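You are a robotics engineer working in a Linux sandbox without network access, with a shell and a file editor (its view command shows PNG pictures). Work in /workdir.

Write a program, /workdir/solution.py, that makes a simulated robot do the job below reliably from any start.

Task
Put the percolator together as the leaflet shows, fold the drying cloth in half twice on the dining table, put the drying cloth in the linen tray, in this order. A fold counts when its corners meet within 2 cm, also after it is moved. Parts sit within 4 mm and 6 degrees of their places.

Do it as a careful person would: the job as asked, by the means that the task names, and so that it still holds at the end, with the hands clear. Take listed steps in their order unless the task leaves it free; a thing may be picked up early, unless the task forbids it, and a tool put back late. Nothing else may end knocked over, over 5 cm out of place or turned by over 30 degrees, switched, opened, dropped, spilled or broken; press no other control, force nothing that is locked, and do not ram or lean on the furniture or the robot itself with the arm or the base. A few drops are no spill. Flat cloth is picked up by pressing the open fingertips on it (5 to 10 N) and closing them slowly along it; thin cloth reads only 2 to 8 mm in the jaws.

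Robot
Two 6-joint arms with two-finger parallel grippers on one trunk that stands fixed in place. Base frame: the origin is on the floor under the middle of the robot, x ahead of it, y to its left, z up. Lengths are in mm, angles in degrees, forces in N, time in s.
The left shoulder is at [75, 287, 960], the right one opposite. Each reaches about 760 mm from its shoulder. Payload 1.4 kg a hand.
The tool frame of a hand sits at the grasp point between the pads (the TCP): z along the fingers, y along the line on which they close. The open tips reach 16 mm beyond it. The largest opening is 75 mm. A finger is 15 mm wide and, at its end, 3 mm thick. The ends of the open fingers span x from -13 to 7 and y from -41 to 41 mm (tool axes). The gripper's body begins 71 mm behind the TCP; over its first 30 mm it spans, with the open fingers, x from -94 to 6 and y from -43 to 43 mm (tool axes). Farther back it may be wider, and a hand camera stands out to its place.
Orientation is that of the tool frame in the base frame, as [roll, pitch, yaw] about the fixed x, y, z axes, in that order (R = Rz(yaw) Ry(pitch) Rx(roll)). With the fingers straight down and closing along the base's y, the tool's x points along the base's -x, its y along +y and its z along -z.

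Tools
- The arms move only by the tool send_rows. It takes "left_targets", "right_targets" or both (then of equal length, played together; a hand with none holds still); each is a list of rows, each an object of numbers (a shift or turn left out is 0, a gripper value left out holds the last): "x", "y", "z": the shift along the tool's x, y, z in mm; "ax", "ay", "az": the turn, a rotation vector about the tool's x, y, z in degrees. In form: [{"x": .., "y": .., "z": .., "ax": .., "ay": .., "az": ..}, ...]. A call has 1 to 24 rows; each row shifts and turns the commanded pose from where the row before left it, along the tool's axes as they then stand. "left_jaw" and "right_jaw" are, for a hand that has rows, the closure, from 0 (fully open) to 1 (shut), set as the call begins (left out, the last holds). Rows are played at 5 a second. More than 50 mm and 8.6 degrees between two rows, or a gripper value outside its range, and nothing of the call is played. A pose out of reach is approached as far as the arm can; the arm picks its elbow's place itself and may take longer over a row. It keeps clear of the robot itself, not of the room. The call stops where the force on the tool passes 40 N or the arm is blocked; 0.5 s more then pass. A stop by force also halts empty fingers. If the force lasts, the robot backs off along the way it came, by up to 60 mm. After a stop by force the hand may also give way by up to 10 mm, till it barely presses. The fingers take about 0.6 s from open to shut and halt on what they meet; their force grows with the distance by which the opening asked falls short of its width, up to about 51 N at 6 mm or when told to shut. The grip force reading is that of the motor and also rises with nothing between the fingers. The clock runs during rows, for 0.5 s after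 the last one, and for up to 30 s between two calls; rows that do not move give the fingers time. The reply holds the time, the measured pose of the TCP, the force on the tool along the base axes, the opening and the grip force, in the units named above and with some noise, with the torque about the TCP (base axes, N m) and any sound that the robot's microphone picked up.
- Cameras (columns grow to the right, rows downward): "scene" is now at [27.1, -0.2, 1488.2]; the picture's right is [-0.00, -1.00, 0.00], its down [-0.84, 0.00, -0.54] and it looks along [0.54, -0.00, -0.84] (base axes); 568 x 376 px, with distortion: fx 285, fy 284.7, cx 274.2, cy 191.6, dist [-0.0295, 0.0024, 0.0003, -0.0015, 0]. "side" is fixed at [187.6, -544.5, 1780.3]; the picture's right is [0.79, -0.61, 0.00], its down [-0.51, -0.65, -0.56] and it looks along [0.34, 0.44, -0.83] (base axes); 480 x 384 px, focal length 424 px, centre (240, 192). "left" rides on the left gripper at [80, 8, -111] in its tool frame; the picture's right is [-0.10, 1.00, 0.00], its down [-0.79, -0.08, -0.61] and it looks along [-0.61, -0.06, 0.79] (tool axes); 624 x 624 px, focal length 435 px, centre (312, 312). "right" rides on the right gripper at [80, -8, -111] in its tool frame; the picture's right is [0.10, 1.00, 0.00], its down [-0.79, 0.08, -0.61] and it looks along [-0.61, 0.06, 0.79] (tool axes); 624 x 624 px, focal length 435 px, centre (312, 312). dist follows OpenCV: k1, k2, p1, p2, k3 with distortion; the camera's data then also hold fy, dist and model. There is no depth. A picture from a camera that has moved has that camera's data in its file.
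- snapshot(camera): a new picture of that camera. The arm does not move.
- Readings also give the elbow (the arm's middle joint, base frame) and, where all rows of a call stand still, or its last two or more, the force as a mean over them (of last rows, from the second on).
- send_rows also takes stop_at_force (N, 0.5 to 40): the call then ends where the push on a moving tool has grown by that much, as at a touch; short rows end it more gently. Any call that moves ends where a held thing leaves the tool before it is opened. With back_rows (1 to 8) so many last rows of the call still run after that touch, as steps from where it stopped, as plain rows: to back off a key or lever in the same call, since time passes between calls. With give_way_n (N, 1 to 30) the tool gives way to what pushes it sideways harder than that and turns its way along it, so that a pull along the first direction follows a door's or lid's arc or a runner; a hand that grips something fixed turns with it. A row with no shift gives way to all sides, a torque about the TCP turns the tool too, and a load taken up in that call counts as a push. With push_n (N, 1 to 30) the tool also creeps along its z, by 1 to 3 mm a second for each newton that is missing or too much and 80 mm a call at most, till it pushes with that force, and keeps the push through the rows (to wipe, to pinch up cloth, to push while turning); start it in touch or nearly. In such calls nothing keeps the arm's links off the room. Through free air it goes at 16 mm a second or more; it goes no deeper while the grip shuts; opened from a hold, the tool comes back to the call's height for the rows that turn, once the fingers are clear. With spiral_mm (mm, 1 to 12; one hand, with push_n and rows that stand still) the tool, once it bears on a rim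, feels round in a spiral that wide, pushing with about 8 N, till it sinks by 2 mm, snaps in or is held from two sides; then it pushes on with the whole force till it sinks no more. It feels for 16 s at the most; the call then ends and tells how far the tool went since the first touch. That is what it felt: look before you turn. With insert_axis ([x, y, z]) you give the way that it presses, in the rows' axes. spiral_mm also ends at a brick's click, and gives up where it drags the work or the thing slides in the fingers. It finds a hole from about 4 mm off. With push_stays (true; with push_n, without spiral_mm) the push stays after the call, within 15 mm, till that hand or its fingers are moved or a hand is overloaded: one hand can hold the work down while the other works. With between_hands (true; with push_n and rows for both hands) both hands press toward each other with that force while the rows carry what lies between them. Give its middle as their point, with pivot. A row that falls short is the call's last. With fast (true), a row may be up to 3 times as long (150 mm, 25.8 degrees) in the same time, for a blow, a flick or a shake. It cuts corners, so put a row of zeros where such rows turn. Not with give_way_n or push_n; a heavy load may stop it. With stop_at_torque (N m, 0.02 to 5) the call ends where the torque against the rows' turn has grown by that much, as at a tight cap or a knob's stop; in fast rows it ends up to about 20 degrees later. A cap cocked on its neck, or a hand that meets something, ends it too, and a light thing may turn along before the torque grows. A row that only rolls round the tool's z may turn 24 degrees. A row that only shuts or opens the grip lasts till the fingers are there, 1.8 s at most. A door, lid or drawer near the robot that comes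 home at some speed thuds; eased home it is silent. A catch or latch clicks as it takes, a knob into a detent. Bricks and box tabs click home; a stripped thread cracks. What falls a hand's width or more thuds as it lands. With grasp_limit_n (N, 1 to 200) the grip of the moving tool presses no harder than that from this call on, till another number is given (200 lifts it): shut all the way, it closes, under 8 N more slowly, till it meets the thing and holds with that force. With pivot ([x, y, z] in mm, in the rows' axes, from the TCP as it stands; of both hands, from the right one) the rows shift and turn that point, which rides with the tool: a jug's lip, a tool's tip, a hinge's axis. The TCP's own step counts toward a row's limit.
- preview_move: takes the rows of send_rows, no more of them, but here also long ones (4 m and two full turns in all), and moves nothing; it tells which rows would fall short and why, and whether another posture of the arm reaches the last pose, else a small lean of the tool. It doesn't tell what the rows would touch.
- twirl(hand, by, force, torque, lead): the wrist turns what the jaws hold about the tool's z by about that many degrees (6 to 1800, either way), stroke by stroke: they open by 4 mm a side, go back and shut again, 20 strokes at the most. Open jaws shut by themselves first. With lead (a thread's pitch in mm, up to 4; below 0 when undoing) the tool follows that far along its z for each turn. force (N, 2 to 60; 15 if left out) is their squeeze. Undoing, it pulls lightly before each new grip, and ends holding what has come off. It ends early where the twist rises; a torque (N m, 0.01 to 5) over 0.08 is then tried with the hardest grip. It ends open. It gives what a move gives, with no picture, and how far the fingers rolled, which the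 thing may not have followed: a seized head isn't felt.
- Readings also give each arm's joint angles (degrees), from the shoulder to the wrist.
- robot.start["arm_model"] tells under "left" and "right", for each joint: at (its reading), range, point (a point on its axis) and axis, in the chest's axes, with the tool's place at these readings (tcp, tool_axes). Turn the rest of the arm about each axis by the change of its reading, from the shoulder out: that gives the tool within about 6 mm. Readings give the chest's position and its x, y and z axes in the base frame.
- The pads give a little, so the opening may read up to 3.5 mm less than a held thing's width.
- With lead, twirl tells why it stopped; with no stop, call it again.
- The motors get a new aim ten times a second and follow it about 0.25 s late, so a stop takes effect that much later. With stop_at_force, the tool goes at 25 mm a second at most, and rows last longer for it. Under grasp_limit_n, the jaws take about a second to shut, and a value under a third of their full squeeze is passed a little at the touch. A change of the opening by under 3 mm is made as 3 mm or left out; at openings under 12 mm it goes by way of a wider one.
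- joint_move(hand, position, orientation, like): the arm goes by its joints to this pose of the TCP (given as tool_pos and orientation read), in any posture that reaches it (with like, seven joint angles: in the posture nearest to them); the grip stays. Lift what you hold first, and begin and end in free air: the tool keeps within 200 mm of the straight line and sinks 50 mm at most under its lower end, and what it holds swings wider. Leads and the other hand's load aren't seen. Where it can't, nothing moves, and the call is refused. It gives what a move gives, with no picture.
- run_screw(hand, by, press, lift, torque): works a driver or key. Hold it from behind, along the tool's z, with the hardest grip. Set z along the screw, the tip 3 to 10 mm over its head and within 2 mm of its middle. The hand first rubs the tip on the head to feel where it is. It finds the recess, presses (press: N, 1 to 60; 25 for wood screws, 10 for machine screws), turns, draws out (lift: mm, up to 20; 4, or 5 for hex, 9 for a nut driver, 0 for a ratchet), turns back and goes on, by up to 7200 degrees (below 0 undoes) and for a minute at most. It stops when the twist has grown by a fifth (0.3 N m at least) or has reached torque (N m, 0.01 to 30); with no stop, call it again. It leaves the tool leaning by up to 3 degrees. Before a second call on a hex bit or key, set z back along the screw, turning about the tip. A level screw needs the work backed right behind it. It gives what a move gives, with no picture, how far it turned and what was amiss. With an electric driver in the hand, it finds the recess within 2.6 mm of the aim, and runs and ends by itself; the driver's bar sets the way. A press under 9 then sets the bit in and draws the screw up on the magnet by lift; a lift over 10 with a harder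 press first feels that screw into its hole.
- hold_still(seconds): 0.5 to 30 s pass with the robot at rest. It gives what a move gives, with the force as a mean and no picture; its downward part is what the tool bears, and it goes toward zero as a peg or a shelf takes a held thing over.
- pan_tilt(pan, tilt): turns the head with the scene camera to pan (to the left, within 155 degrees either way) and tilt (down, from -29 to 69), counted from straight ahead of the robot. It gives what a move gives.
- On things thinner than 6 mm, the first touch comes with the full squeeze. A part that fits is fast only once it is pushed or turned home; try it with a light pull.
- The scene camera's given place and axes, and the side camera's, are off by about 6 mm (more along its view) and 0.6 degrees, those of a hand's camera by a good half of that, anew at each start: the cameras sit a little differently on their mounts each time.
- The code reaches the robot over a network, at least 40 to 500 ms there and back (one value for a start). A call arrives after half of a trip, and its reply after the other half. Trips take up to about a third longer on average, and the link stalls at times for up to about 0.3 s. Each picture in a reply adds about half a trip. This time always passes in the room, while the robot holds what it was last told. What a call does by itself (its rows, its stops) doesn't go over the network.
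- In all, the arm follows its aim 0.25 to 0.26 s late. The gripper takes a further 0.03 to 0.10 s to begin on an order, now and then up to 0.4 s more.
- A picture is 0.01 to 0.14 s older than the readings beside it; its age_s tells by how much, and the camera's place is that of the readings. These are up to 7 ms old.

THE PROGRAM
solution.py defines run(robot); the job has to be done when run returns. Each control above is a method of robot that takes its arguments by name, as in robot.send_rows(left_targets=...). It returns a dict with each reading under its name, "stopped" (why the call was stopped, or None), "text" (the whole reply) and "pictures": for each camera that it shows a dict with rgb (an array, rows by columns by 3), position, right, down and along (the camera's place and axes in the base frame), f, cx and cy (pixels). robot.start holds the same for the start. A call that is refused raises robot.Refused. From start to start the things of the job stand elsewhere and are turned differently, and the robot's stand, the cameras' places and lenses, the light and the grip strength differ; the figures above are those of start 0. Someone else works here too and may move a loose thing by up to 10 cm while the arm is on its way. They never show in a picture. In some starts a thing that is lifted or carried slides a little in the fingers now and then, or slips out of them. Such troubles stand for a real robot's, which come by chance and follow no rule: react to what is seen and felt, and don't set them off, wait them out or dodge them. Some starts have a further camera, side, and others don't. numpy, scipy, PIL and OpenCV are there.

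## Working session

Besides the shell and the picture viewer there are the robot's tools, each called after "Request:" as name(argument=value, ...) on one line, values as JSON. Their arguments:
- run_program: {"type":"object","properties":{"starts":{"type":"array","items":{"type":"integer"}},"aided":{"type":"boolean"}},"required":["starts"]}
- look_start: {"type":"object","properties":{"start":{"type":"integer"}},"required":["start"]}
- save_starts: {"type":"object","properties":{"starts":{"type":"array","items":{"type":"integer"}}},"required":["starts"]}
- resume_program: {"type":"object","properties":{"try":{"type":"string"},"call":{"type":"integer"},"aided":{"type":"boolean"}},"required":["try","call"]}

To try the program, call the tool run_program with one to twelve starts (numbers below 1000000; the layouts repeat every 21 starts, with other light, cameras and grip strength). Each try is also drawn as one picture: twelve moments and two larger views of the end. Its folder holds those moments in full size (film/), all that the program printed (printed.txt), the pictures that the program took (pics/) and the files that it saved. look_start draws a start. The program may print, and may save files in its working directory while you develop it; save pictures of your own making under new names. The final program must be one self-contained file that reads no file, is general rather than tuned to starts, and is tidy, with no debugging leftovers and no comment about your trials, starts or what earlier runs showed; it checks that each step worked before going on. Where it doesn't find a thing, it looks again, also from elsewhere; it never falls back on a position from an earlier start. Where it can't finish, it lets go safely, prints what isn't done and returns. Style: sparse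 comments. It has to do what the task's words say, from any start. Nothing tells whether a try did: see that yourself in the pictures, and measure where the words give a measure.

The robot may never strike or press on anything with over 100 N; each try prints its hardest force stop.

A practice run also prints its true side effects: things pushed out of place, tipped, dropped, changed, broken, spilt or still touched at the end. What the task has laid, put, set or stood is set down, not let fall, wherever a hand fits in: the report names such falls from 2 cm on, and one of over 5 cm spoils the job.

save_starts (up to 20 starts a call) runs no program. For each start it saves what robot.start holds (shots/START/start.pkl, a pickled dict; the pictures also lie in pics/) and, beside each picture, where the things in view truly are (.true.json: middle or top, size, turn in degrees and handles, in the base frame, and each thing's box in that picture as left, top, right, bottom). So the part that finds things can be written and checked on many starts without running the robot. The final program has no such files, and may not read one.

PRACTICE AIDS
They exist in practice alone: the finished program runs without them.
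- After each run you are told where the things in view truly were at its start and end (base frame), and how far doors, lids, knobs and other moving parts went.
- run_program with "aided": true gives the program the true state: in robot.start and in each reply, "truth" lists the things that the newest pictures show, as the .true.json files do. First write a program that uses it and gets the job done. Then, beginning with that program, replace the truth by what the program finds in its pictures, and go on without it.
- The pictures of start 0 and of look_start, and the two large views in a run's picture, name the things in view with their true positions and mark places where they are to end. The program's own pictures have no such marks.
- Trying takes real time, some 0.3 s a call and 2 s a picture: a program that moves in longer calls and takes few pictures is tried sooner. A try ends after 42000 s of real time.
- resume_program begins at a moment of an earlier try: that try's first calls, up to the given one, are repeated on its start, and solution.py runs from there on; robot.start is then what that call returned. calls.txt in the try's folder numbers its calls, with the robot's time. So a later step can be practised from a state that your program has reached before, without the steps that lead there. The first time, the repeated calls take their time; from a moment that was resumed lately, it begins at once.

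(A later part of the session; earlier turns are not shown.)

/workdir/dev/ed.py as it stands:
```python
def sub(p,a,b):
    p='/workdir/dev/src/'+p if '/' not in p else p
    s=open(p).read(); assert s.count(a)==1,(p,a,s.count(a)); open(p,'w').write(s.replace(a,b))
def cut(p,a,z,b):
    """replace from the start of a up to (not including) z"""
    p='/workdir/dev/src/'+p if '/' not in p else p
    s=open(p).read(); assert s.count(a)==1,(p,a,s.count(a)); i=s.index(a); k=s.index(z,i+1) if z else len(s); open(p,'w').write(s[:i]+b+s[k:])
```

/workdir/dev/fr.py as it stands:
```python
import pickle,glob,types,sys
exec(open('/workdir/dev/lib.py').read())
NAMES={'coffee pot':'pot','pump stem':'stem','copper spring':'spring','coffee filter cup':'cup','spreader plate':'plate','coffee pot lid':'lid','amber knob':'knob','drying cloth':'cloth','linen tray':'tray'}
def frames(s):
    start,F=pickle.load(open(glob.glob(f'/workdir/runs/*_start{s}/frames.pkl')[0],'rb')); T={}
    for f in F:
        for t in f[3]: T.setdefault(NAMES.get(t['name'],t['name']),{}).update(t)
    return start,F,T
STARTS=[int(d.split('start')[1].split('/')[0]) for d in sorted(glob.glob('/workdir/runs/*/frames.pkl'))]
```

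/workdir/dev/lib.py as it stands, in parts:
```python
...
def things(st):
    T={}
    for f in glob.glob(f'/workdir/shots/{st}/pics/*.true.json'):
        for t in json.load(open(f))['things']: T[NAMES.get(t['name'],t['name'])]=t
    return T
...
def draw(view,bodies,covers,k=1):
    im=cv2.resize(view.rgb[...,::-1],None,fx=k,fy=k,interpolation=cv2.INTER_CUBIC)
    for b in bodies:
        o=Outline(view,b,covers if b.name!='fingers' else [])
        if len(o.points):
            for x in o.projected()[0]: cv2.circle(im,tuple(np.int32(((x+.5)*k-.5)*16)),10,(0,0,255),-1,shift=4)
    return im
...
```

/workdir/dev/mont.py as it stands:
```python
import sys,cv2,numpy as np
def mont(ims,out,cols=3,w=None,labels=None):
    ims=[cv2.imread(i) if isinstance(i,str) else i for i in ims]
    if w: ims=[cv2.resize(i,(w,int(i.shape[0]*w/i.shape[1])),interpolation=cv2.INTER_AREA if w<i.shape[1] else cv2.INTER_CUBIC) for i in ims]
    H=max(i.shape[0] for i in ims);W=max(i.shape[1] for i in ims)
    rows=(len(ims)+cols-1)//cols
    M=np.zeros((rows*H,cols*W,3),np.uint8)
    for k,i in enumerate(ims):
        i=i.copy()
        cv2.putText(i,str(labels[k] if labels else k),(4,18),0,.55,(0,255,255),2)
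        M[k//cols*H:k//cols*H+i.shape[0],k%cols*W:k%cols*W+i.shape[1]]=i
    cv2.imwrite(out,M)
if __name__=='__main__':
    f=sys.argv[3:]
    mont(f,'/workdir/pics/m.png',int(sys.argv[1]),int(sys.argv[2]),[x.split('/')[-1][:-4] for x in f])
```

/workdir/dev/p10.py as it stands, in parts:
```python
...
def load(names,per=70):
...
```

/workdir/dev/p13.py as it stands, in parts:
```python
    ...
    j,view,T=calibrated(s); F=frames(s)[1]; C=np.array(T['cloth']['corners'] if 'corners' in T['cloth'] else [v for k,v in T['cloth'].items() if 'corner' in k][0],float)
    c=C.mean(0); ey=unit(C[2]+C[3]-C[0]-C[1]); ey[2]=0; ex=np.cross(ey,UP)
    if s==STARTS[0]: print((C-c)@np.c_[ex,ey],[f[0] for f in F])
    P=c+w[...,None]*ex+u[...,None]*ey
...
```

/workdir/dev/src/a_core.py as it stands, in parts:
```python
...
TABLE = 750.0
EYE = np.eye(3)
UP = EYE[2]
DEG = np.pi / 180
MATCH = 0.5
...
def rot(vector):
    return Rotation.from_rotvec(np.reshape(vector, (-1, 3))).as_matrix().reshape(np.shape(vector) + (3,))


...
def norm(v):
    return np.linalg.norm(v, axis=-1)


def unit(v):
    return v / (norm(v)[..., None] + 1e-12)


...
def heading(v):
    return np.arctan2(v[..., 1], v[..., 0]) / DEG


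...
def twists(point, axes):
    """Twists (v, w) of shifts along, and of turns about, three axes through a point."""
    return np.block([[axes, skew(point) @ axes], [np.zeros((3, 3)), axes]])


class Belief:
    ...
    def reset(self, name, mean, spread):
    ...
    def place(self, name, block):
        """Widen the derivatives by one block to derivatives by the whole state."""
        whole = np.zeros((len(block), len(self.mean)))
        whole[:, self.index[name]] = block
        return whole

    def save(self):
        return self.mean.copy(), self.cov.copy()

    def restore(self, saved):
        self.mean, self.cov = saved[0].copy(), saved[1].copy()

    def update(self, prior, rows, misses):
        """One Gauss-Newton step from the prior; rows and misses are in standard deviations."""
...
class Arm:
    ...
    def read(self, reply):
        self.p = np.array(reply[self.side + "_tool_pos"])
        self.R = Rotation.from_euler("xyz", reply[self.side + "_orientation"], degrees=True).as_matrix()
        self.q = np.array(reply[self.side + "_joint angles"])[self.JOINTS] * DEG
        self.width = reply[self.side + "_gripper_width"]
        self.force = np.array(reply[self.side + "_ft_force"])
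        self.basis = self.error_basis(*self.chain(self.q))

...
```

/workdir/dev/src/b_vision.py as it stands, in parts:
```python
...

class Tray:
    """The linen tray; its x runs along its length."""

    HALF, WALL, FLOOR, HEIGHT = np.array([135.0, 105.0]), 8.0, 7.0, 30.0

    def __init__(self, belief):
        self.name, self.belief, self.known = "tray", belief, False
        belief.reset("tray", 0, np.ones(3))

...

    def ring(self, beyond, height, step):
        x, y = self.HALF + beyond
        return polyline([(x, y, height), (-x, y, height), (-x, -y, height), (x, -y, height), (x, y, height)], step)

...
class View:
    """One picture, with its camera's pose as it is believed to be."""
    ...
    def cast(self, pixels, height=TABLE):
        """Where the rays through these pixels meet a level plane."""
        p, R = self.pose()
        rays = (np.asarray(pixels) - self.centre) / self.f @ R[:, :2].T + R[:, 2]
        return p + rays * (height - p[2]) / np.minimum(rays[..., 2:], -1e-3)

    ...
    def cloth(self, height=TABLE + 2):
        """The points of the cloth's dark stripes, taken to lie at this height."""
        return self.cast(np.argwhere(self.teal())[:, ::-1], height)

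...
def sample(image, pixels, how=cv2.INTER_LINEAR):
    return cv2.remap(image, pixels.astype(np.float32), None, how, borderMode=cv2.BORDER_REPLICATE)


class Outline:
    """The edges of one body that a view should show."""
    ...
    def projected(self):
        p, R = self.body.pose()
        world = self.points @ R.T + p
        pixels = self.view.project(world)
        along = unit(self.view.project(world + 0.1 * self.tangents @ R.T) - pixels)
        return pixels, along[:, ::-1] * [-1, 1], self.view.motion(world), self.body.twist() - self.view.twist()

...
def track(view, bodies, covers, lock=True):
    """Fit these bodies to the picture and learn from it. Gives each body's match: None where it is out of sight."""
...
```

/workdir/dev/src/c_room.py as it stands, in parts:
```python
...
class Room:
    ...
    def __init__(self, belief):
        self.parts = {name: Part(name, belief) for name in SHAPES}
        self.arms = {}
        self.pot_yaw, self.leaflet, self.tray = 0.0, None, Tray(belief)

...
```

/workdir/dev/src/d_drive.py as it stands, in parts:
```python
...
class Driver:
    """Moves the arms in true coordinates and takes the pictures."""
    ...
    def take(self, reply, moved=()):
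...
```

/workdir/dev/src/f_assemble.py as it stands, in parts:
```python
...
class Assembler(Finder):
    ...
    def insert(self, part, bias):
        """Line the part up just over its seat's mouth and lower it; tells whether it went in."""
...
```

View /workdir/start0/pics/000_scene.png

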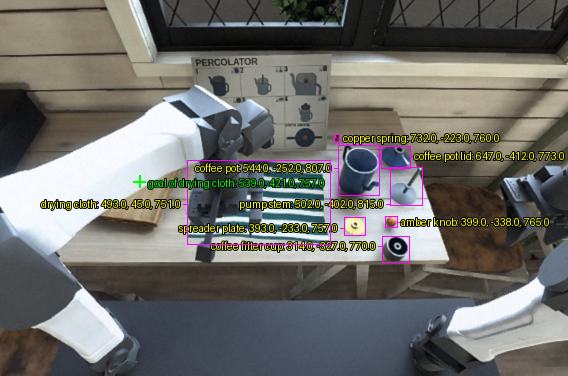

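```bash
cd /workdir/dev && python3 - <<'E'
s=open('p13.py').read()
s=s.replace("    c=C.mean(0); ey=unit(C[2]+C[3]-C[0]-C[1])","    C0=C.copy(); C=C[np.argsort(C[:,1])]; C=np.vstack([C[:2][np.argsort(C[:2,0])],C[2:][np.argsort(C[2:,0])]]); c=C.mean(0); ey=unit(C[2]+C[3]-C[0]-C[1])")
s=s.replace("if s==STARTS[0]: print((C-c)@np.c_[ex,ey],[f[0] for f in F])","print(s,((C-c)@np.c_[ex,ey]).round(1).tolist(),C0[:,:2].astype(int).tolist(),T['cloth'].get('top_z'))")
open('p13.py','w').write(s)
E
python3 p13.py; python3 - <<'E'
import sys; sys.path.insert(0,'/workdir/dev')
exec(open('/workdir/dev/lib.py').read())
for st in range(21):
    T=things(st); c=T['drying cloth']; C=np.array(c['own_corners'],float); C0=C.copy()
    C=C[np.argsort(C[:,1])]; C=np.vstack([C[:2][np.argsort(C[:2,0])],C[2:][np.argsort(C[2:,0])]]); m=C.mean(0); ey=unit((C[2]+C[3]-C[0]-C[1])*[1,1,0]); ex=np.cross(ey,UP)
    print(st,m.round(),round(heading(ex),1),((C-m)@np.c_[ex,ey]).round().astype(int).tolist(),[int(np.argmin(norm(C-x))) for x in C0],C0[:,2])
print(c)
E
```

```text
42 [[-140.1, -203.6], [140.1, -199.0], [-141.1, 198.9], [141.1, 203.6]] [[359, 247], [339, -155], [619, -165], [641, 237]] 752.0
43 [[-140.5, -203.2], [140.5, -199.1], [-141.0, 199.0], [141.0, 203.2]] [[309, 239], [295, -163], [576, -169], [591, 233]] 752.0
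45 [[-141.0, -203.7], [141.0, -199.4], [-141.0, 199.4], [141.0, 203.7]] [[567, 287], [285, 289], [276, -114], [558, -116]] 752.0
46 [[-140.0, -203.8], [140.0, -198.2], [-140.5, 199.2], [140.5, 202.8]] [[595, 243], [314, 239], [315, -164], [595, -158]] 752.0
47 [[-140.8, -203.2], [140.8, -199.6], [-140.8, 199.6], [140.8, 203.2]] [[291, 303], [243, -97], [523, -127], [571, 273]] 752.0
50 [[-140.5, -203.5], [140.5, -199.2], [-141.0, 199.6], [141.0, 203.0]] [[595, 175], [313, 179], [303, -224], [584, -227]] 752.0
53 [[-140.9, -202.7], [140.9, -199.6], [-140.4, 199.1], [140.4, 203.3]] [[525, 196], [245, 174], [270, -227], [551, -206]] 752.0
59 [[-140.6, -203.0], [140.6, -199.7], [-140.6, 199.2], [140.6, 203.5]] [[620, 252], [339, 240], [350, -162], [631, -151]] 752.0
0 [490.  41. 751.] -3.0 [[-140, -204], [140, -199], [-141, 199], [141, 204]] [0, 1, 3, 2] [751. 751. 751. 751.]
1 [443.  35. 751.] -2.1 [[-141, -203], [141, -199], [-141, 199], [141, 203]] [0, 1, 3, 2] [751. 751. 751. 751.]
2 [372.  36. 751.] -1.3 [[-141, -204], [141, -199], [-141, 199], [141, 204]] [0, 1, 3, 2] [751. 751. 751. 751.]
3 [422.  86. 751.] -1.3 [[-141, -204], [141, -199], [-141, 199], [141, 204]] [0, 1, 3, 2] [751. 751. 751. 751.]
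4 [455.  40. 751.] 0.1 [[-140, -204], [140, -198], [-141, 199], [141, 203]] [0, 1, 3, 2] [751. 751. 751. 751.]
5 [407.  88. 751.] -6.8 [[-141, -203], [141, -200], [-141, 200], [141, 203]] [0, 1, 3, 2] [751. 751. 751. 751.]
6 [472.  36. 751.] -1.3 [[-141, -204], [141, -199], [-141, 199], [141, 204]] [0, 1, 3, 2] [751. 751. 751. 751.]
7 [422.  36. 751.] -1.3 [[-141, -204], [141, -199], [-141, 199], [141, 204]] [0, 1, 3, 2] [751. 751. 751. 751.]
8 [449. -24. 751.] -1.5 [[-140, -203], [140, -199], [-141, 200], [141, 203]] [0, 1, 3, 2] [751. 751. 751. 751.]
9 [448.  40. 751.] -5.0 [[-140, -203], [140, -200], [-140, 200], [140, 203]] [0, 1, 3, 2] [751. 751. 751. 751.]
10 [426. 116. 751.] 0.7 [[-141, -203], [141, -200], [-141, 199], [141, 204]] [0, 1, 3, 2] [751. 751. 751. 751.]
11 [398. -16. 751.] 3.6 [[-141, -203], [141, -200], [-140, 199], [140, 203]] [0, 1, 3, 2] [751. 751. 751. 751.]
12 [411. 120. 752.] 1.2 [[-140, -204], [140, -199], [-141, 200], [141, 204]] [0, 1, 3, 2] [754. 751. 751. 751.]
13 [434. -84. 751.] -3.0 [[-140, -204], [140, -199], [-141, 199], [141, 204]] [0, 1, 3, 2] [751. 751. 751. 751.]
14 [408.  -3. 751.] -4.3 [[-140, -203], [140, -200], [-141, 199], [141, 203]] [0, 1, 3, 2] [751. 751. 751. 751.]
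15 [454. -60. 751.] -0.4 [[-140, -203], [140, -200], [-141, 200], [141, 203]] [0, 1, 3, 2] [751. 751. 751. 751.]
16 [502. -28. 751.] 4.5 [[-140, -203], [140, -199], [-141, 199], [141, 203]] [0, 1, 3, 2] [751. 751. 751. 751.]
17 [485.  45. 751.] 1.6 [[-141, -203], [141, -200], [-141, 199], [141, 203]] [0, 1, 3, 2] [751. 751. 751. 751.]
18 [450. -10. 751.] -3.1 [[-141, -203], [141, -199], [-141, 199], [141, 203]] [0, 1, 3, 2] [751. 751. 751. 751.]
19 [455. -68. 751.] 1.6 [[-141, -203], [141, -200], [-141, 199], [141, 203]] [0, 1, 3, 2] [751. 751. 751. 751.]
20 [472. -14. 751.] -1.3 [[-141, -204], [141, -199], [-141, 199], [141, 204]] [0, 1, 3, 2] [751. 751. 751. 751.]
{'name': 'drying cloth', 'centre': [475.0, -9.0, 751.0], 'corners': [[617.0, 187.0, 751.0], [335.0, 189.0, 751.0], [326.0, -214.0, 751.0], [608.0, -216.0, 751.0]], 'top_z': 752.0, 'own_corners': [[326.0, -214.0, 751.0], [608.0, -216.0, 751.0], [617.0, 187.0, 751.0], [335.0, 189.0, 751.0]], 'lies_open': 1.0, 'box': [0, 168, 256, 417]}
```

View /workdir/pics/m.png

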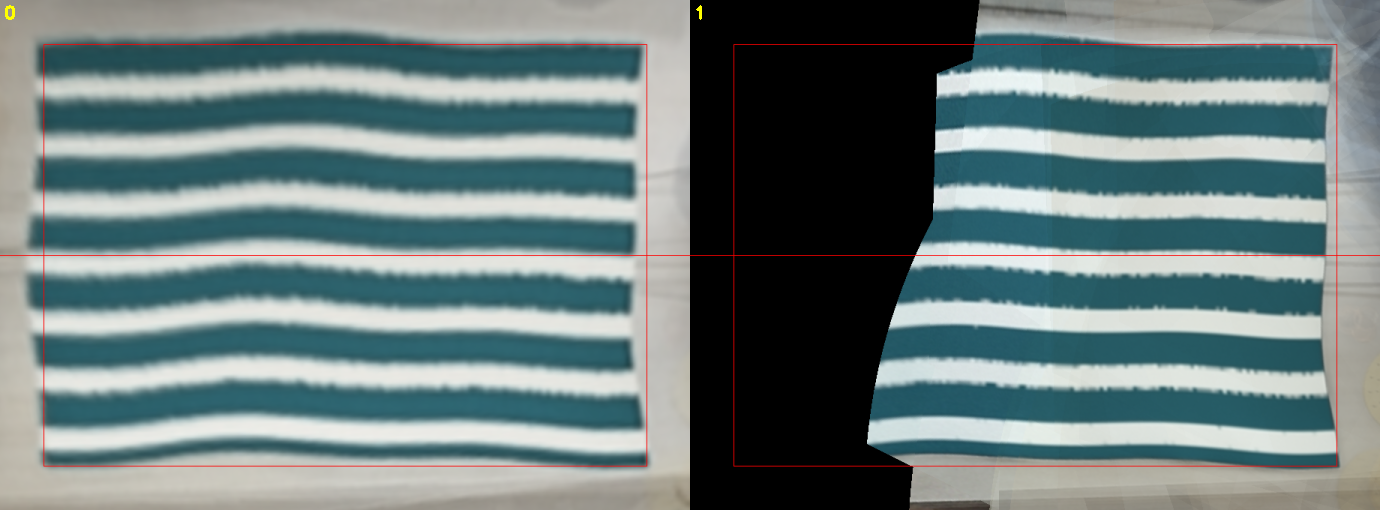

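```bash
cd /workdir/dev && cat > p14.py <<'E'
import numpy as np,cv2
from scipy.optimize import least_squares
np.set_printoptions(suppress=True,precision=1,linewidth=170)
ys=np.arange(230,-230,-.5); xs=np.arange(170,-170,-.5); data=[]; ends=[]
for n,lo,hi in(('scene',-190,190),('right',-188,20)):
    im=np.load(f'/tmp/avg_{n}.npy').astype(float); r=cv2.GaussianBlur(np.sqrt(im[...,2]+8),(0,0),sigmaX=6,sigmaY=1)
    for y in np.arange(lo,hi+1,6):
        c=r[:,np.abs(ys-y).argmin()]; t=(np.percentile(c[80:600],20)+np.percentile(c[80:600],85))/2; b=c<t; k=np.nonzero(b[1:]!=b[:-1])[0]
        e=np.array([xs[i]-.5*(t-c[i])/(c[i+1]-c[i]) for i in k]); e=e[np.abs(e)<155][::-1]
        if len(e)==16: data+=[(i,x,y,n=='right') for i,x in enumerate(e)]
    r=cv2.GaussianBlur(np.sqrt(im[...,2]+8),(0,0),1.5)
    for x in(-137,-106,-67,-28,13,52,91,130):
        c=r[np.abs(xs-x).argmin()]; t=(np.median(c[700:800])+c[-25])/2; b=c<t; k=np.nonzero(b[1:]!=b[:-1])[0]; e=ys[k]; print(n,x,e[np.abs(np.abs(e)-200)<20])
D=np.array(data); K=np.arange(-200,201,40.); print(len(D))
def f(p):
    i=D[:,0].astype(int); x=p[i]; return x+np.interp(D[:,2]+p[16]*x,K,p[19:])+D[:,3]*(p[17]*(-1)**i+p[18])-D[:,1]
p=least_squares(lambda p:np.r_[f(p),10*p[20]],np.r_[np.linspace(-140,140,16),.1,0,0,np.zeros(len(K))],loss='soft_l1').x
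print(p[:16],p[16].round(3),p[17:19],p[19:]); r=f(p); print(r.std().round(2),np.abs(r).max())
for i in range(0,16,3): print(i,r[(D[:,0]==i)&(D[:,3]==0)][::4])
E
python3 p14.py
```

```text
scene -137 [ 201.5 -201.5]
scene -106 [ 202. -197.]
scene -67 [ 205.5 -190.5]
scene -28 [ 211. -190.]
scene 13 [ 210.5 -193. ]
scene 52 [ 206. -193.]
scene 91 [ 205.  -193.5]
scene 130 [ 206. -197.]
right -137 [-202.]
right -106 [-197.5]
right -67 [-191.5]
right -28 [-191.]
right 13 [-193.5]
right 52 [-193.]
right 91 [-193.]
right 130 [-196.5]
1584
[-138.7 -129.8 -113.6  -92.1  -74.8  -54.   -37.   -15.2    2.    22.9   39.9   62.4   78.7  100.6  117.3  140. ] 0.156 [-0.3 -0.9] [-2.5 -0.   2.6  2.4  2.2  5.6  9.1  7.3  2.5  0.6  3.2]
0.84 3.4258289255607792
0 [ 0.4  1.   0.4 -0.2 -0.9 -1.4 -1.1 -1.1 -0.3  0.1  0.5  0.6  0.9  1.3  1.7  2.6]
3 [-1.2  0.8  0.5  0.3 -0.5 -0.7 -0.9 -0.6  0.5  0.2  0.9 -0.2  1.2  0.5  1.8  1.8]
6 [-1.8  0.4  0.5  0.4 -0.1 -0.3  0.1 -0.3  0.  -0.6 -0.3 -1.  -0.4 -0.4  0.3  0.4]
9 [-0.7 -0.2  0.   0.5  0.3  0.3 -0.   0.3  0.  -0.1 -0.7 -0.2 -0.5 -0.3 -0.5 -0.2]
12 [-1.1 -0.6 -0.4  0.4  1.4  1.6  0.4 -0.  -0.7  0.2 -0.2  0.4 -0.3 -0.6 -1.4 -0.3]
15 [-1.4 -0.3  1.1  1.6  2.1  0.9 -0.2 -1.4 -1.4 -0.4 -0.4 -0.3 -1.8 -2.8 -3.3 -1.8]
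```

```bash
cd /workdir/dev && cat ed.py && cat x_aid.py && grep -n "STEP\|CLOTH" ../runs/080_start2/log.txt | cut -c1-220 | tail -30; grep -n "STEP" ../runs/086_start2/log.txt | cut -c1-220 | tail -30;  grep -n "STEP\|PAR" ../runs/084_start2/log.txt | cut -c1-220 | tail -30; grep -n "STEP" ../runs/079_start2/log.txt | cut -c1-220 | tail -30; cat ../ev.sh ../vv.py mont.py
```

```text
def sub(p,a,b):
    p='/workdir/dev/src/'+p if '/' not in p else p
    s=open(p).read(); assert s.count(a)==1,(p,a,s.count(a)); open(p,'w').write(s.replace(a,b))
def cut(p,a,z,b):
    """replace from the start of a up to (not including) z"""
    p='/workdir/dev/src/'+p if '/' not in p else p
    s=open(p).read(); assert s.count(a)==1,(p,a,s.count(a)); i=s.index(a); k=s.index(z,i+1) if z else len(s); open(p,'w').write(s[:i]+b+s[k:])

NAMES={'coffee pot':'pot','pump stem':'stem','copper spring':'spring','coffee filter cup':'cup','spreader plate':'plate','coffee pot lid':'lid','amber knob':'knob'}
def truth(robot,cams=('scene',)):
    T={}
    for c in cams: T.update({NAMES.get(t['name'],t['name']):t for t in robot.snapshot(camera=c)['truth']})
    return T
def aided(j,robot):
    T={NAMES.get(t['name'],t['name']):t for t in robot.start['truth']}
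    for n,p in j.parts.items():
        if n in T: p.put(np.r_[T[n]['centre'][:2],750],1.5)
    j.room.pot_yaw=T['pot']['yaw']; t=T['dining table']['top']; 
    j.room.leaflet=Leaflet(np.array([t[0]+95,t[1],750]),0)
    return T
3:STEP lean x [ -5   5 142 126] y [ 2 -2 67 43] z [ 1  3 67 64]
11:STEP in x [ -5   5 142 125] y [ 2 -2 67 42] z [ 1  3 68 64]
14:STEP clamped 2.4 153.0 57.0 79.0 x [ -5   5 143 142] y [ 2 -2 54 54] z [ 1  3 68 62]
17:STEP 180 165 2.1 2.4 108 x [ -5   5 153 153] y [ 2 -2 10  7] z [ 1  3 88 83]
19:STEP 165 135 2.1 2.4 114 x [ -5   5 132 134] y [ 2 -2 10  7] z [  1   3 100  97]
21:STEP 110 100 2.1 2.4 112 x [-5  5 76 77] y [ 2 -2  7  4] z [ 1  3 82 80]
23:STEP 65 50 2.1 2.4 111 x [-5  5 29 30] y [ 2 -2  6  2] z [ 1  3 43 41]
25:STEP 45 22 2.1 2.4 111 x [-5  5  9 10] y [ 2 -2  8  5] z [ 1  3 13 11]
29:STEP L off x [-5  5  4  6] y [ 2 -2 -1 -4] z [ 1  4 14 12]
32:STEP R off x [-5  5  4  7] y [ 2 -2  0 -7] z [1 3 4 5]
34:STEP RESULT 16 [[-4, -8], [1, 3], [-2, 1], [5, 4]] [1, 3, 4, 5] [437. -18. 753.] 0.27 776.0
3:STEP lean x [ -5   5 152 131] y [ 3 -3 39 17] z [ 1  3 75 72]
12:STEP in x [ -5   5 152 131] y [ 3 -3 39 17] z [ 1  3 75 72]
15:STEP clamped 2.4 163.0 29.0 89.0 x [ -5   5 156 155] y [ 3 -3 27 27] z [ 1  3 73 69]
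18:STEP 188 178 2.1 2.4 101 x [ -4   6 147 147] y [ 3 -3  9  6] z [ 1  3 84 82]
19:STEP in tool [[18.0, 2.0, -0.0], [22.0, 0.0, 0.0]] R [156.  18.  97.] L [190.  69. 177.]
21:STEP 180 165 2.1 2.4 88 x [ -4   6 150 151] y [ 3 -3  1 -1] z [  1   3 117 118]
22:STEP in tool [[16.0, 5.0, 1.0], [17.0, 3.0, 2.0]] R [157.  15. 118.] L [182.  87. 162.]
24:STEP 165 135 2.1 2.4 103 x [ -4   7 130 131] y [ 3 -3  7  5] z [ 1  3 97 97]
25:STEP in tool [[14.0, 3.0, 2.0], [15.0, 3.0, 2.0]] R [136.  20. 100.] L [168. 110. 137.]
27:STEP 110 100 2.1 2.4 104 x [-4  7 74 75] y [ 3 -3  4  2] z [ 1  3 82 82]
28:STEP in tool [[14.0, 3.0, 1.0], [16.0, 3.0, 2.0]] R [81. 16. 87.] L [112. 114. 105.]
30:STEP 65 50 2.1 2.4 103 x [-4  7 27 28] y [ 3 -3  4  1] z [ 1  3 40 39]
31:STEP in tool [[14.0, 2.0, 0.0], [17.0, 2.0, 2.0]] R [34. 16. 44.] L [ 67. 113.  53.]
33:STEP 45 22 2.1 2.4 103 x [-5  6  7  7] y [ 2 -3  4  2] z [ 1  3 13 12]
34:STEP in tool [[15.0, 2.0, 0.0], [16.0, 2.0, 2.0]] R [14. 17. 16.] L [ 45. 114.  25.]
38:STEP L off x [-5  6  7  7] y [ 2 -3  4  1] z [ 1  3 13 13]
41:STEP R off x [-5  6  3  5] y [ 3 -3  5 -2] z [1 3 5 6]
44:STEP RESULT 12 [[-2, -7], [4, 4], [-4, 1], [3, 3]] [1, 3, 5, 6] [434. -18. 754.] 0.27 783.0
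2:PAR {'p': 60, 'w': 55, 'd': 40, 's': 0, 'rise': 4, 'z': 5, 'b': 0, 'pa': 40, 'pb': 40}
3:STEP start 16 [[-5, -7], [1, 3], [-2, 1], [6, 3]] [1, 3, 4, 5] [437. -18. 753.] 0.27 776.0
13:STEP pin [7. 7. 5.] [-1.7 -2.2  3.8]
18:STEP in 7.0 17.0 10.0 -0.3 8.8 10.2 17 [[-5, -7], [1, 2], [-1, 1], [6, 4]] [1, 3, 6, 10] [446.  -9. 755.] 0.26 778.0
20:STEP in 12.0 6.0 9.0 0.7 12.0 11.6 18 [[-5, -7], [0, 2], [-2, 1], [6, 4]] [1, 3, 6, 10] [446.  -9. 755.] 0.26 779.0
22:STEP in 13.0 -1.0 9.0 2.4 13.8 13.6 18 [[-5, -7], [0, 2], [-2, 1], [6, 4]] [1, 3, 6, 10] [446.  -9. 755.] 0.25 787.0
28:STEP held 5.4 24 [[-7, -9], [0, 1], [-2, -1], [9, 9]] [1, 3, 4, 5] [448.  -6. 753.] 0.25 783.0
30:STEP unpinned 24 [[-7, -10], [0, 1], [-2, 0], [9, 9]] [1, 3, 4, 5] [448.  -6. 753.] 0.25 783.0
34:STEP hang 31 [[-3, 10], [4, 3], [0, -4], [-2, -8]] [73, 87, 88, 98] [451.  41. 836.] 0.12 1015.0
36:STEP hang 38 [[-5, 13], [4, 3], [1, -4], [0, -12]] [89, 105, 107, 118] [523. 433. 855.] 0.13 1023.0
38:STEP 10 170 33 [[-2, 11], [3, 4], [2, -5], [-3, -10]] [29, 43, 45, 55] [514. 438. 793.] 0.13 969.0
40:STEP 75 105 33 [[0, 23], [0, -6], [2, -9], [-2, -8]] [8, 8, 16, 19] [524. 439. 763.] 0.19 901.0
42:STEP 185 12 11 [[-1, -4], [0, 2], [-1, -2], [2, 4]] [8, 10, 11, 13] [472. 454. 760.] 0.21 816.0
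47:STEP RESULT 11 [[-2, -4], [-1, 2], [0, -2], [3, 4]] [8, 10, 12, 13] [473. 456. 761.] 0.22 804.0
8:STEP pressed [ 1.4 -0.   0.5] [-1.5  2.5 13.3]
12:STEP pinched [ 3.7 -7.1  0.2] [-1.7  1.5 13.2] WIDTH 2.1
21:STEP pressed [1.6 0.6 0.3] [-1.2  0.4  6.8]
25:STEP pinched [ 3.  -0.6 -0.1] [-0.3 -0.3  8.8] WIDTH 2.1
35:STEP held 465.0 66.0 750.0 349.0 219.0 762.0 x [-3  3 -1  1] y [-205 -197  205  197] z [1 3 1 1]
38:STEP 10 0 100 80 2.1 x [ 96 102  32  37] y [-328 -319   67   61] z [1 3 2 1]
40:STEP 40 0 175 20 2.1 x [57 62 55 45] y [-254 -244   -7   24] z [ 1  3 62 51]
42:STEP 70 -20 180 -50 2.1 x [14 21 39 52] y [-226 -217  -41  -21] z [ 1  3 68 59]
44:STEP 85 -40 175 -100 2.1 x [-3  4 -4 24] y [-206 -197  -53  -54] z [ 1  3 60 53]
#!/bin/bash
# events of the given run dirs
for d in "$@"; do echo "== $d"; grep -E "TROUBLE|SLID|DOUBT|STOP|SHORT|RESYNC|GAVE|SEATED|staged|^try|${X:-zzzz}" runs/$d/log.txt | grep -v "^try 0 0" | cut -c1-${W:-130} | uniq -c | sed 's/^ *1 //' ; done
import sys,cv2,numpy as np,glob
sys.path.insert(0,'dev'); from mont import mont
# vv.py run cols size x y half calls...
d=glob.glob('runs/'+sys.argv[1])[0]; cols,size,x,y,h=map(int,sys.argv[2:7]); ims=[]
for k in sys.argv[7:]:
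    im=cv2.imread(f'{d}/v{int(k):03d}.jpg'); im=im[max(0,y-h):y+h,max(0,x-h):x+h]
    ims.append(np.uint8(255*(im[::-1,::-1]/255)**.75) if im.shape[0]==im.shape[1] else im)
mont(ims,'pics/m.png',cols,size,sys.argv[7:])
import sys,cv2,numpy as np
def mont(ims,out,cols=3,w=None,labels=None):
    ims=[cv2.imread(i) if isinstance(i,str) else i for i in ims]
    if w: ims=[cv2.resize(i,(w,int(i.shape[0]*w/i.shape[1])),interpolation=cv2.INTER_AREA if w<i.shape[1] else cv2.INTER_CUBIC) for i in ims]
    H=max(i.shape[0] for i in ims);W=max(i.shape[1] for i in ims)
    rows=(len(ims)+cols-1)//cols
    M=np.zeros((rows*H,cols*W,3),np.uint8)
    for k,i in enumerate(ims):
        i=i.copy()
        cv2.putText(i,str(labels[k] if labels else k),(4,18),0,.55,(0,255,255),2)
        M[k//cols*H:k//cols*H+i.shape[0],k%cols*W:k%cols*W+i.shape[1]]=i
    cv2.imwrite(out,M)
if __name__=='__main__':
    f=sys.argv[3:]
    mont(f,'/workdir/pics/m.png',int(sys.argv[1]),int(sys.argv[2]),[x.split('/')[-1][:-4] for x in f])
```

```bash
cd /workdir/dev && python3 - <<'E'
from ed import *
cut('b_vision.py','class Tray:','    def ring(self','''class Flat:
    """A thing that lies flat on the table."""

    def __init__(self, name, belief):
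        self.name, self.belief, self.known = name, belief, False
        belief.reset(name, 0, np.ones(3))

    def put(self, place, yaw, spread):
        self.known = True
        self.belief.reset(self.name, [*place[:2], yaw * DEG], [spread, spread, spread / 250])

    def pose(self):
        x, y, yaw = self.belief[self.name]
        return np.array([x, y, TABLE]), rot(UP * yaw)

    def twist(self):
        return self.belief.place(self.name, twists(self.pose()[0], EYE)[:, [0, 1, 5]])


class Cloth(Flat):
    """The drying cloth as it lies open. Its stripes run along its y; they and its ends are a little wavy."""

    HALF = np.array([140.5, 201.5])
    STRIPES = np.clip(38.5 * np.arange(8)[:, None] - [152.1, 130.6], -138.7, None)
    WAVE = np.arange(-200, 201, 40), [-2.5, 0, 2.6, 2.4, 2.2, 5.6, 9.1, 7.3, 2.5, 0.6, 3.2]
    BOW = STRIPES.mean(1), [-0.5, 2.3, 7.3, 10.3, 8.6, 6.5, 6, 4.5]

    def borders(self, stripes):
        """Points and tangents round these bands, all in one sense of turning."""
        points = []
        for (near, far), ends in itertools.product(stripes, (-1, 1)):
            side, end = far if ends > 0 else near, ends * self.HALF[1]
            points += [(side, y, 0, -ends, 0) for y in np.arange(-180, 191, 10)]
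            points += [(x, end + np.interp(x, *self.BOW), ends, 0, 0) for x in np.arange(near + 5, far - 4, 3)]
        x, y, *tangents = np.array(points).T
        return np.c_[x + np.interp(y + 0.156 * x, *self.WAVE), y, 1 + 0 * x], np.array(tangents).T

    def edges(self, eye, step):
        return self.borders(self.bands)

    def fit(self, view, covers):
        """Fit the outline to a picture, then the stripes. Gives the share of their edges that are in place."""
        teal, hull, prior = view.teal(), np.zeros(view.size[::-1], np.uint8), self.belief.save()
        pixels = np.argwhere(teal)[:, ::-1]
        pixels = pixels[(np.abs((view.cast(pixels) - self.pose()[0]) @ self.pose()[1])[:, :2] < self.HALF + 60).all(1)]
        if len(pixels) < 500:
            return 0.0
        cv2.fillPoly(hull, [cv2.convexHull(np.int32(pixels))], 1)
        whole = [self.STRIPES.ravel()[[0, -1]]]
        for mask, self.bands, errors in ((hull, whole, (12, 8, 5, 4)), (teal, self.STRIPES, (3, 2, 1.2, 1.2))):
            field = np.float32(distance_transform_edt(mask) - distance_transform_edt(1 - mask))
            field -= 0.5 * np.sign(field)
            for error in errors:
                outline = Outline(view, self, covers)
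                if len(outline.points) < 16:
                    break
                pixels, normals, motion, twist = outline.projected()
                moves = np.einsum("nk,nkt->nt", normals, motion)
                scale = norm(moves[:, :3])
                offsets = sample(field, pixels[None])[0] / scale
                weights = np.sqrt(min(1, 30 / len(pixels)) / (error ** 2 + offsets ** 2))
                self.belief.update(prior, moves * (weights / scale)[:, None] @ twist, offsets * weights)
        match = np.mean(np.abs(offsets) < 2.5) if len(outline.points) >= 16 else 0.0
        if match < MATCH:
            self.belief.restore(prior)
        return match


class Tray(Flat):
    """The linen tray; its x runs along its length."""

    HALF, WALL, FLOOR, HEIGHT = np.array([135.0, 105.0]), 8.0, 7.0, 30.0

''')
sub('c_room.py','self.pot_yaw, self.leaflet, self.tray = 0.0, None, Tray(belief)','self.pot_yaw, self.leaflet, self.tray = 0.0, None, Tray("tray", belief)')
sub('a_debug.py',"'Tray',","'Tray','Cloth','Flat',")
E
cat > p15.py <<'E'
from fr import *
ims=[]
for s in STARTS:
    st,F,T=frames(s); j=Driver(types.SimpleNamespace(start=st)); cloth=Cloth('cloth',j.belief)
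    C=np.array(T['cloth']['own_corners'],float); c=C.mean(0); yaw=heading(C[2]+C[3]-C[0]-C[1])-90
    def view(k):
        cam,rep,pic,_=F[k]; j.take(rep); return View(pic,cam,j.belief,j.arms.get(cam))
    for k in range(1,7): v=view(k); track(v,[j.fingers[v.name]],[])
    cloth.put(c+[5,-5,0],yaw+1,12); print(s,c,round(yaw,2))
    for k in [0]+list(range(7,len(F))):
        v=view(k); t=time.time(); m=cloth.fit(v,[j.fingers[v.name]] if v.arm else []); b=j.belief['cloth']
        print('  ',k,v.name,round(m,2),b[:2]-c[:2],round(b[2]/DEG-yaw,2),round(time.time()-t,2))
        if s in(42,47):
            im=draw(v,[cloth],[j.fingers[v.name]] if v.arm else []); im[v.teal()>0,1]+=40; ims.append(im)
mont(ims,'/workdir/pics/m.png',5,390)
E
python3 p15.py
```

```text
42 [489.5  41.  751. ] -2.99
   0 scene 0.64 [11.68 -5.95] 0.48 0.07
   7 right 0.51 [22.02  5.85] 0.73 0.13
   8 right 0.39 [22.02  5.85] 0.73 0.1
   9 right 0.19 [22.02  5.85] 0.73 0.1
   10 right 0.32 [22.02  5.85] 0.73 0.12
   11 right 0.27 [22.02  5.85] 0.73 0.13
   12 left 0.42 [22.02  5.85] 0.73 0.12
   13 left 0.4 [22.02  5.85] 0.73 0.13
   14 left 0.5 [22.02  5.85] 0.73 0.12
43 [442.75  35.   751.  ] -2.07
   0 scene 0.65 [13.13 -2.68] 0.83 0.06
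   7 right 0.61 [14.46  9.81] 1.06 0.09
   8 right 0.58 [14.61 13.36] 0.76 0.09
   9 right 0.36 [14.61 13.36] 0.76 0.09
   10 right 0.32 [14.61 13.36] 0.76 0.1
   11 right 0.25 [14.61 13.36] 0.76 0.11
   12 left 0.4 [14.61 13.36] 0.76 0.11
   13 left 0.43 [14.61 13.36] 0.76 0.12
   14 left 0.33 [14.61 13.36] 0.76 0.11
45 [421.5  86.5 751. ] -1.28
   0 scene 0.5 [16.05 -4.92] 0.67 0.06
   7 right 0.17 [16.05 -4.92] 0.67 0.09
   8 right 0.5 [10.09 -3.99] 0.11 0.09
   9 right 0.0 [10.09 -3.99] 0.11 0.02
   10 right 0.26 [10.09 -3.99] 0.11 0.11
   11 right 0.29 [10.09 -3.99] 0.11 0.11
   12 left 0.4 [10.09 -3.99] 0.11 0.11
   13 left 0.22 [10.09 -3.99] 0.11 0.13
   14 left 0.29 [10.09 -3.99] 0.11 0.11
46 [454.75  40.   751.  ] 0.07
   0 scene 0.52 [-12.1    9.57] 0.81 0.05
   7 right 0.73 [-24.87   3.52] -0.08 0.08
   8 right 0.58 [-28.67   7.02] -0.28 0.08
   9 right 0.55 [-23.69   6.23] -0.95 0.07
   10 right 0.54 [-31.     3.99] -0.52 0.08
   11 right 0.45 [-31.     3.99] -0.52 0.1
   12 left 0.28 [-31.     3.99] -0.52 0.08
   13 left 0.19 [-31.     3.99] -0.52 0.12
   14 left 0.3 [-31.     3.99] -0.52 0.11
47 [407.  88. 751.] -6.84
   0 scene 0.29 [ 5. -5.] 1.0 0.05
   7 right 0.13 [ 5. -5.] 1.0 0.08
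   8 right 0.02 [ 5. -5.] 1.0 0.08
   9 right 0.0 [ 5. -5.] 1.0 0.01
   10 right 0.26 [ 5. -5.] 1.0 0.09
   11 right 0.28 [ 5. -5.] 1.0 0.09
   12 left 0.23 [ 5. -5.] 1.0 0.1
   13 left 0.29 [ 5. -5.] 1.0 0.12
   14 left 0.24 [ 5. -5.] 1.0 0.12
50 [448.75 -24.25 751.  ] -1.49
   0 scene 0.24 [ 5. -5.] 1.0 0.05
   7 right 0.31 [ 5. -5.] 1.0 0.08
   8 right 0.27 [ 5. -5.] 1.0 0.09
   9 right 0.2 [ 5. -5.] 1.0 0.08
   10 right 0.33 [ 5. -5.] 1.0 0.1
   11 right 0.23 [ 5. -5.] 1.0 0.1
   12 left 0.31 [ 5. -5.] 1.0 0.08
   13 left 0.3 [ 5. -5.] 1.0 0.1
   14 left 0.23 [ 5. -5.] 1.0 0.11
53 [397.75 -15.75 751.  ] 3.63
   0 scene 0.28 [ 5. -5.] 1.0 0.05
   7 right 0.22 [ 5. -5.] 1.0 0.1
   8 right 0.23 [ 5. -5.] 1.0 0.09
   9 right 0.22 [ 5. -5.] 1.0 0.09
   10 right 0.27 [ 5. -5.] 1.0 0.1
   11 right 0.24 [ 5. -5.] 1.0 0.11
   12 left 0.22 [ 5. -5.] 1.0 0.09
   13 left 0.35 [ 5. -5.] 1.0 0.11
   14 left 0.43 [ 5. -5.] 1.0 0.12
59 [485.    44.75 751.  ] 1.57
   0 scene 0.2 [ 5. -5.] 1.0 0.05
   7 right 0.21 [ 5. -5.] 1.0 0.09
   8 right 0.18 [ 5. -5.] 1.0 0.07
   9 right 0.14 [ 5. -5.] 1.0 0.07
   10 right 0.21 [ 5. -5.] 1.0 0.09
   11 right 0.19 [ 5. -5.] 1.0 0.09
   12 left 0.29 [ 5. -5.] 1.0 0.09
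   13 left 0.21 [ 5. -5.] 1.0 0.1
   14 left 0.27 [ 5. -5.] 1.0 0.1
```

```bash
cd /workdir/dev && python3 - <<'E'
from ed import *
sub('b_vision.py','np.float32(distance_transform_edt(mask) - distance_transform_edt(1 - mask))','np.float32(distance_transform_edt(1 - mask) - distance_transform_edt(mask))')
sub('b_vision.py','"""Points and tangents round these bands, all in one sense of turning."""','"""Points and tangents round these bands, clockwise."""')
E
python3 p15.py
```

```text
42 [489.5  41.  751. ] -2.99
   0 scene 0.4 [ 5. -5.] 1.0 0.05
   7 right 0.77 [ 5.72 -5.15] 0.97 0.11
   8 right 0.91 [ 3.98 -2.12] 0.47 0.08
   9 right 0.85 [0.95 2.24] 0.84 0.09
   10 right 0.97 [-1.18  3.23] 0.78 0.09
   11 right 0.77 [-0.43  2.35] 0.33 0.11
   12 left 1.0 [1.19 0.34] 0.21 0.1
   13 left 1.0 [0.92 0.1 ] 0.39 0.12
   14 left 1.0 [1.16 0.16] 0.39 0.11
43 [442.75  35.   751.  ] -2.07
   0 scene 0.42 [ 5. -5.] 1.0 0.06
   7 right 0.98 [  7.27 -10.78] -0.17 0.09
   8 right 0.99 [ 2.56 -3.4 ] -0.88 0.09
   9 right 0.95 [-5.28  2.8 ] 0.0 0.07
   10 right 0.99 [-9.26  2.79] 0.27 0.09
   11 right 0.98 [-9.42  1.43] 0.22 0.09
   12 left 1.0 [-6.5 -0.5] -0.08 0.09
   13 left 0.98 [-7.81 -2.68] 0.18 0.11
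   14 left 1.0 [-7.56 -2.7 ] 0.19 0.1
45 [421.5  86.5 751. ] -1.28
   0 scene 0.35 [ 5. -5.] 1.0 0.05
   7 right 0.73 [ 7.62 -7.07] 0.01 0.09
   8 right 0.95 [ 5.48 -5.99] 0.08 0.08
   9 right 0.0 [ 5.48 -5.99] 0.08 0.02
   10 right 0.98 [ 0.15 -0.3 ] 0.27 0.09
   11 right 0.9 [ 0.76 -1.45] -0.18 0.19
   12 left 1.0 [ 0.27 -1.6 ] -0.11 0.12
   13 left 0.99 [-2.54 -1.86] 0.16 0.12
   14 left 1.0 [-2.29 -1.82] 0.15 0.11
46 [454.75  40.   751.  ] 0.07
   0 scene 0.46 [ 5. -5.] 1.0 0.05
   7 right 0.91 [ 6.66 -0.4 ] 0.19 0.08
   8 right 1.0 [3.92 3.05] -0.09 0.08
   9 right 0.86 [5.76 3.47] -0.26 0.08
   10 right 1.0 [2.49 1.64] -0.03 0.09
   11 right 0.98 [2.89 0.88] -0.18 0.11
   12 left 1.0 [0.62 1.65] -0.09 0.09
   13 left 0.98 [-3.91 -0.95] 0.33 0.11
   14 left 0.99 [-3.86 -1.19] 0.32 0.11
47 [407.  88. 751.] -6.84
   0 scene 0.81 [  0.24 -10.07] 0.47 0.05
   7 right 0.64 [ 1.83 -1.64] 0.58 0.07
   8 right 0.87 [ 4.9  -3.16] 0.78 0.07
   9 right 0.0 [ 4.9  -3.16] 0.78 0.01
   10 right 0.97 [ 8.72 -4.91] 0.45 0.08
   11 right 0.99 [ 9.98 -2.66] -0.04 0.1
   12 left 1.0 [ 8.19 -2.94] -0.0 0.14
   13 left 0.98 [ 6.89 -5.17] 0.15 0.35
   14 left 1.0 [ 6.94 -5.26] 0.05 0.11
50 [448.75 -24.25 751.  ] -1.49
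   0 scene 0.68 [ 5.88 -8.25] 0.36 0.05
   7 right 0.94 [ 6.74 -3.96] 0.51 0.09
   8 right 0.99 [3.75 0.64] 0.14 0.13
   9 right 0.89 [2.07 5.26] 0.17 0.08
   10 right 1.0 [1.45 5.57] 0.23 0.11
   11 right 0.99 [1.28 5.01] 0.24 0.09
   12 left 1.0 [3.52 1.03] 0.02 0.08
   13 left 1.0 [ 5.98 -0.14] 0.05 0.13
   14 left 1.0 [ 6.32 -0.23] 0.06 0.11
53 [397.75 -15.75 751.  ] 3.63
   0 scene 0.57 [ 3.31 -3.81] 0.49 0.07
   7 right 0.86 [3.95 0.35] 0.68 0.09
   8 right 0.99 [2.64 2.62] 0.47 0.09
   9 right 0.88 [2.36 5.83] 0.5 0.08
   10 right 0.99 [2.07 5.86] 0.53 0.1
   11 right 0.96 [1.98 6.19] 0.49 0.11
   12 left 1.0 [2.09 5.37] 0.48 0.08
   13 left 0.99 [0.11 4.23] 0.61 0.12
   14 left 1.0 [0.33 4.18] 0.61 0.11
59 [485.    44.75 751.  ] 1.57
   0 scene 0.64 [  7.24 -11.05] 0.09 0.06
   7 right 0.9 [  5.7  -12.67] -0.1 0.08
   8 right 0.96 [ 0.98 -5.44] -0.57 0.08
   9 right 0.82 [-0.31 -3.71] -0.52 0.07
   10 right 1.0 [-3.43 -4.21] -0.54 0.08
   11 right 0.97 [-3.83 -5.04] -0.58 0.09
   12 left 1.0 [-4.6  -4.35] -0.6 0.09
   13 left 0.98 [-7.3  -6.38] -0.33 0.11
   14 left 1.0 [-7.15 -6.53] -0.32 0.1
```

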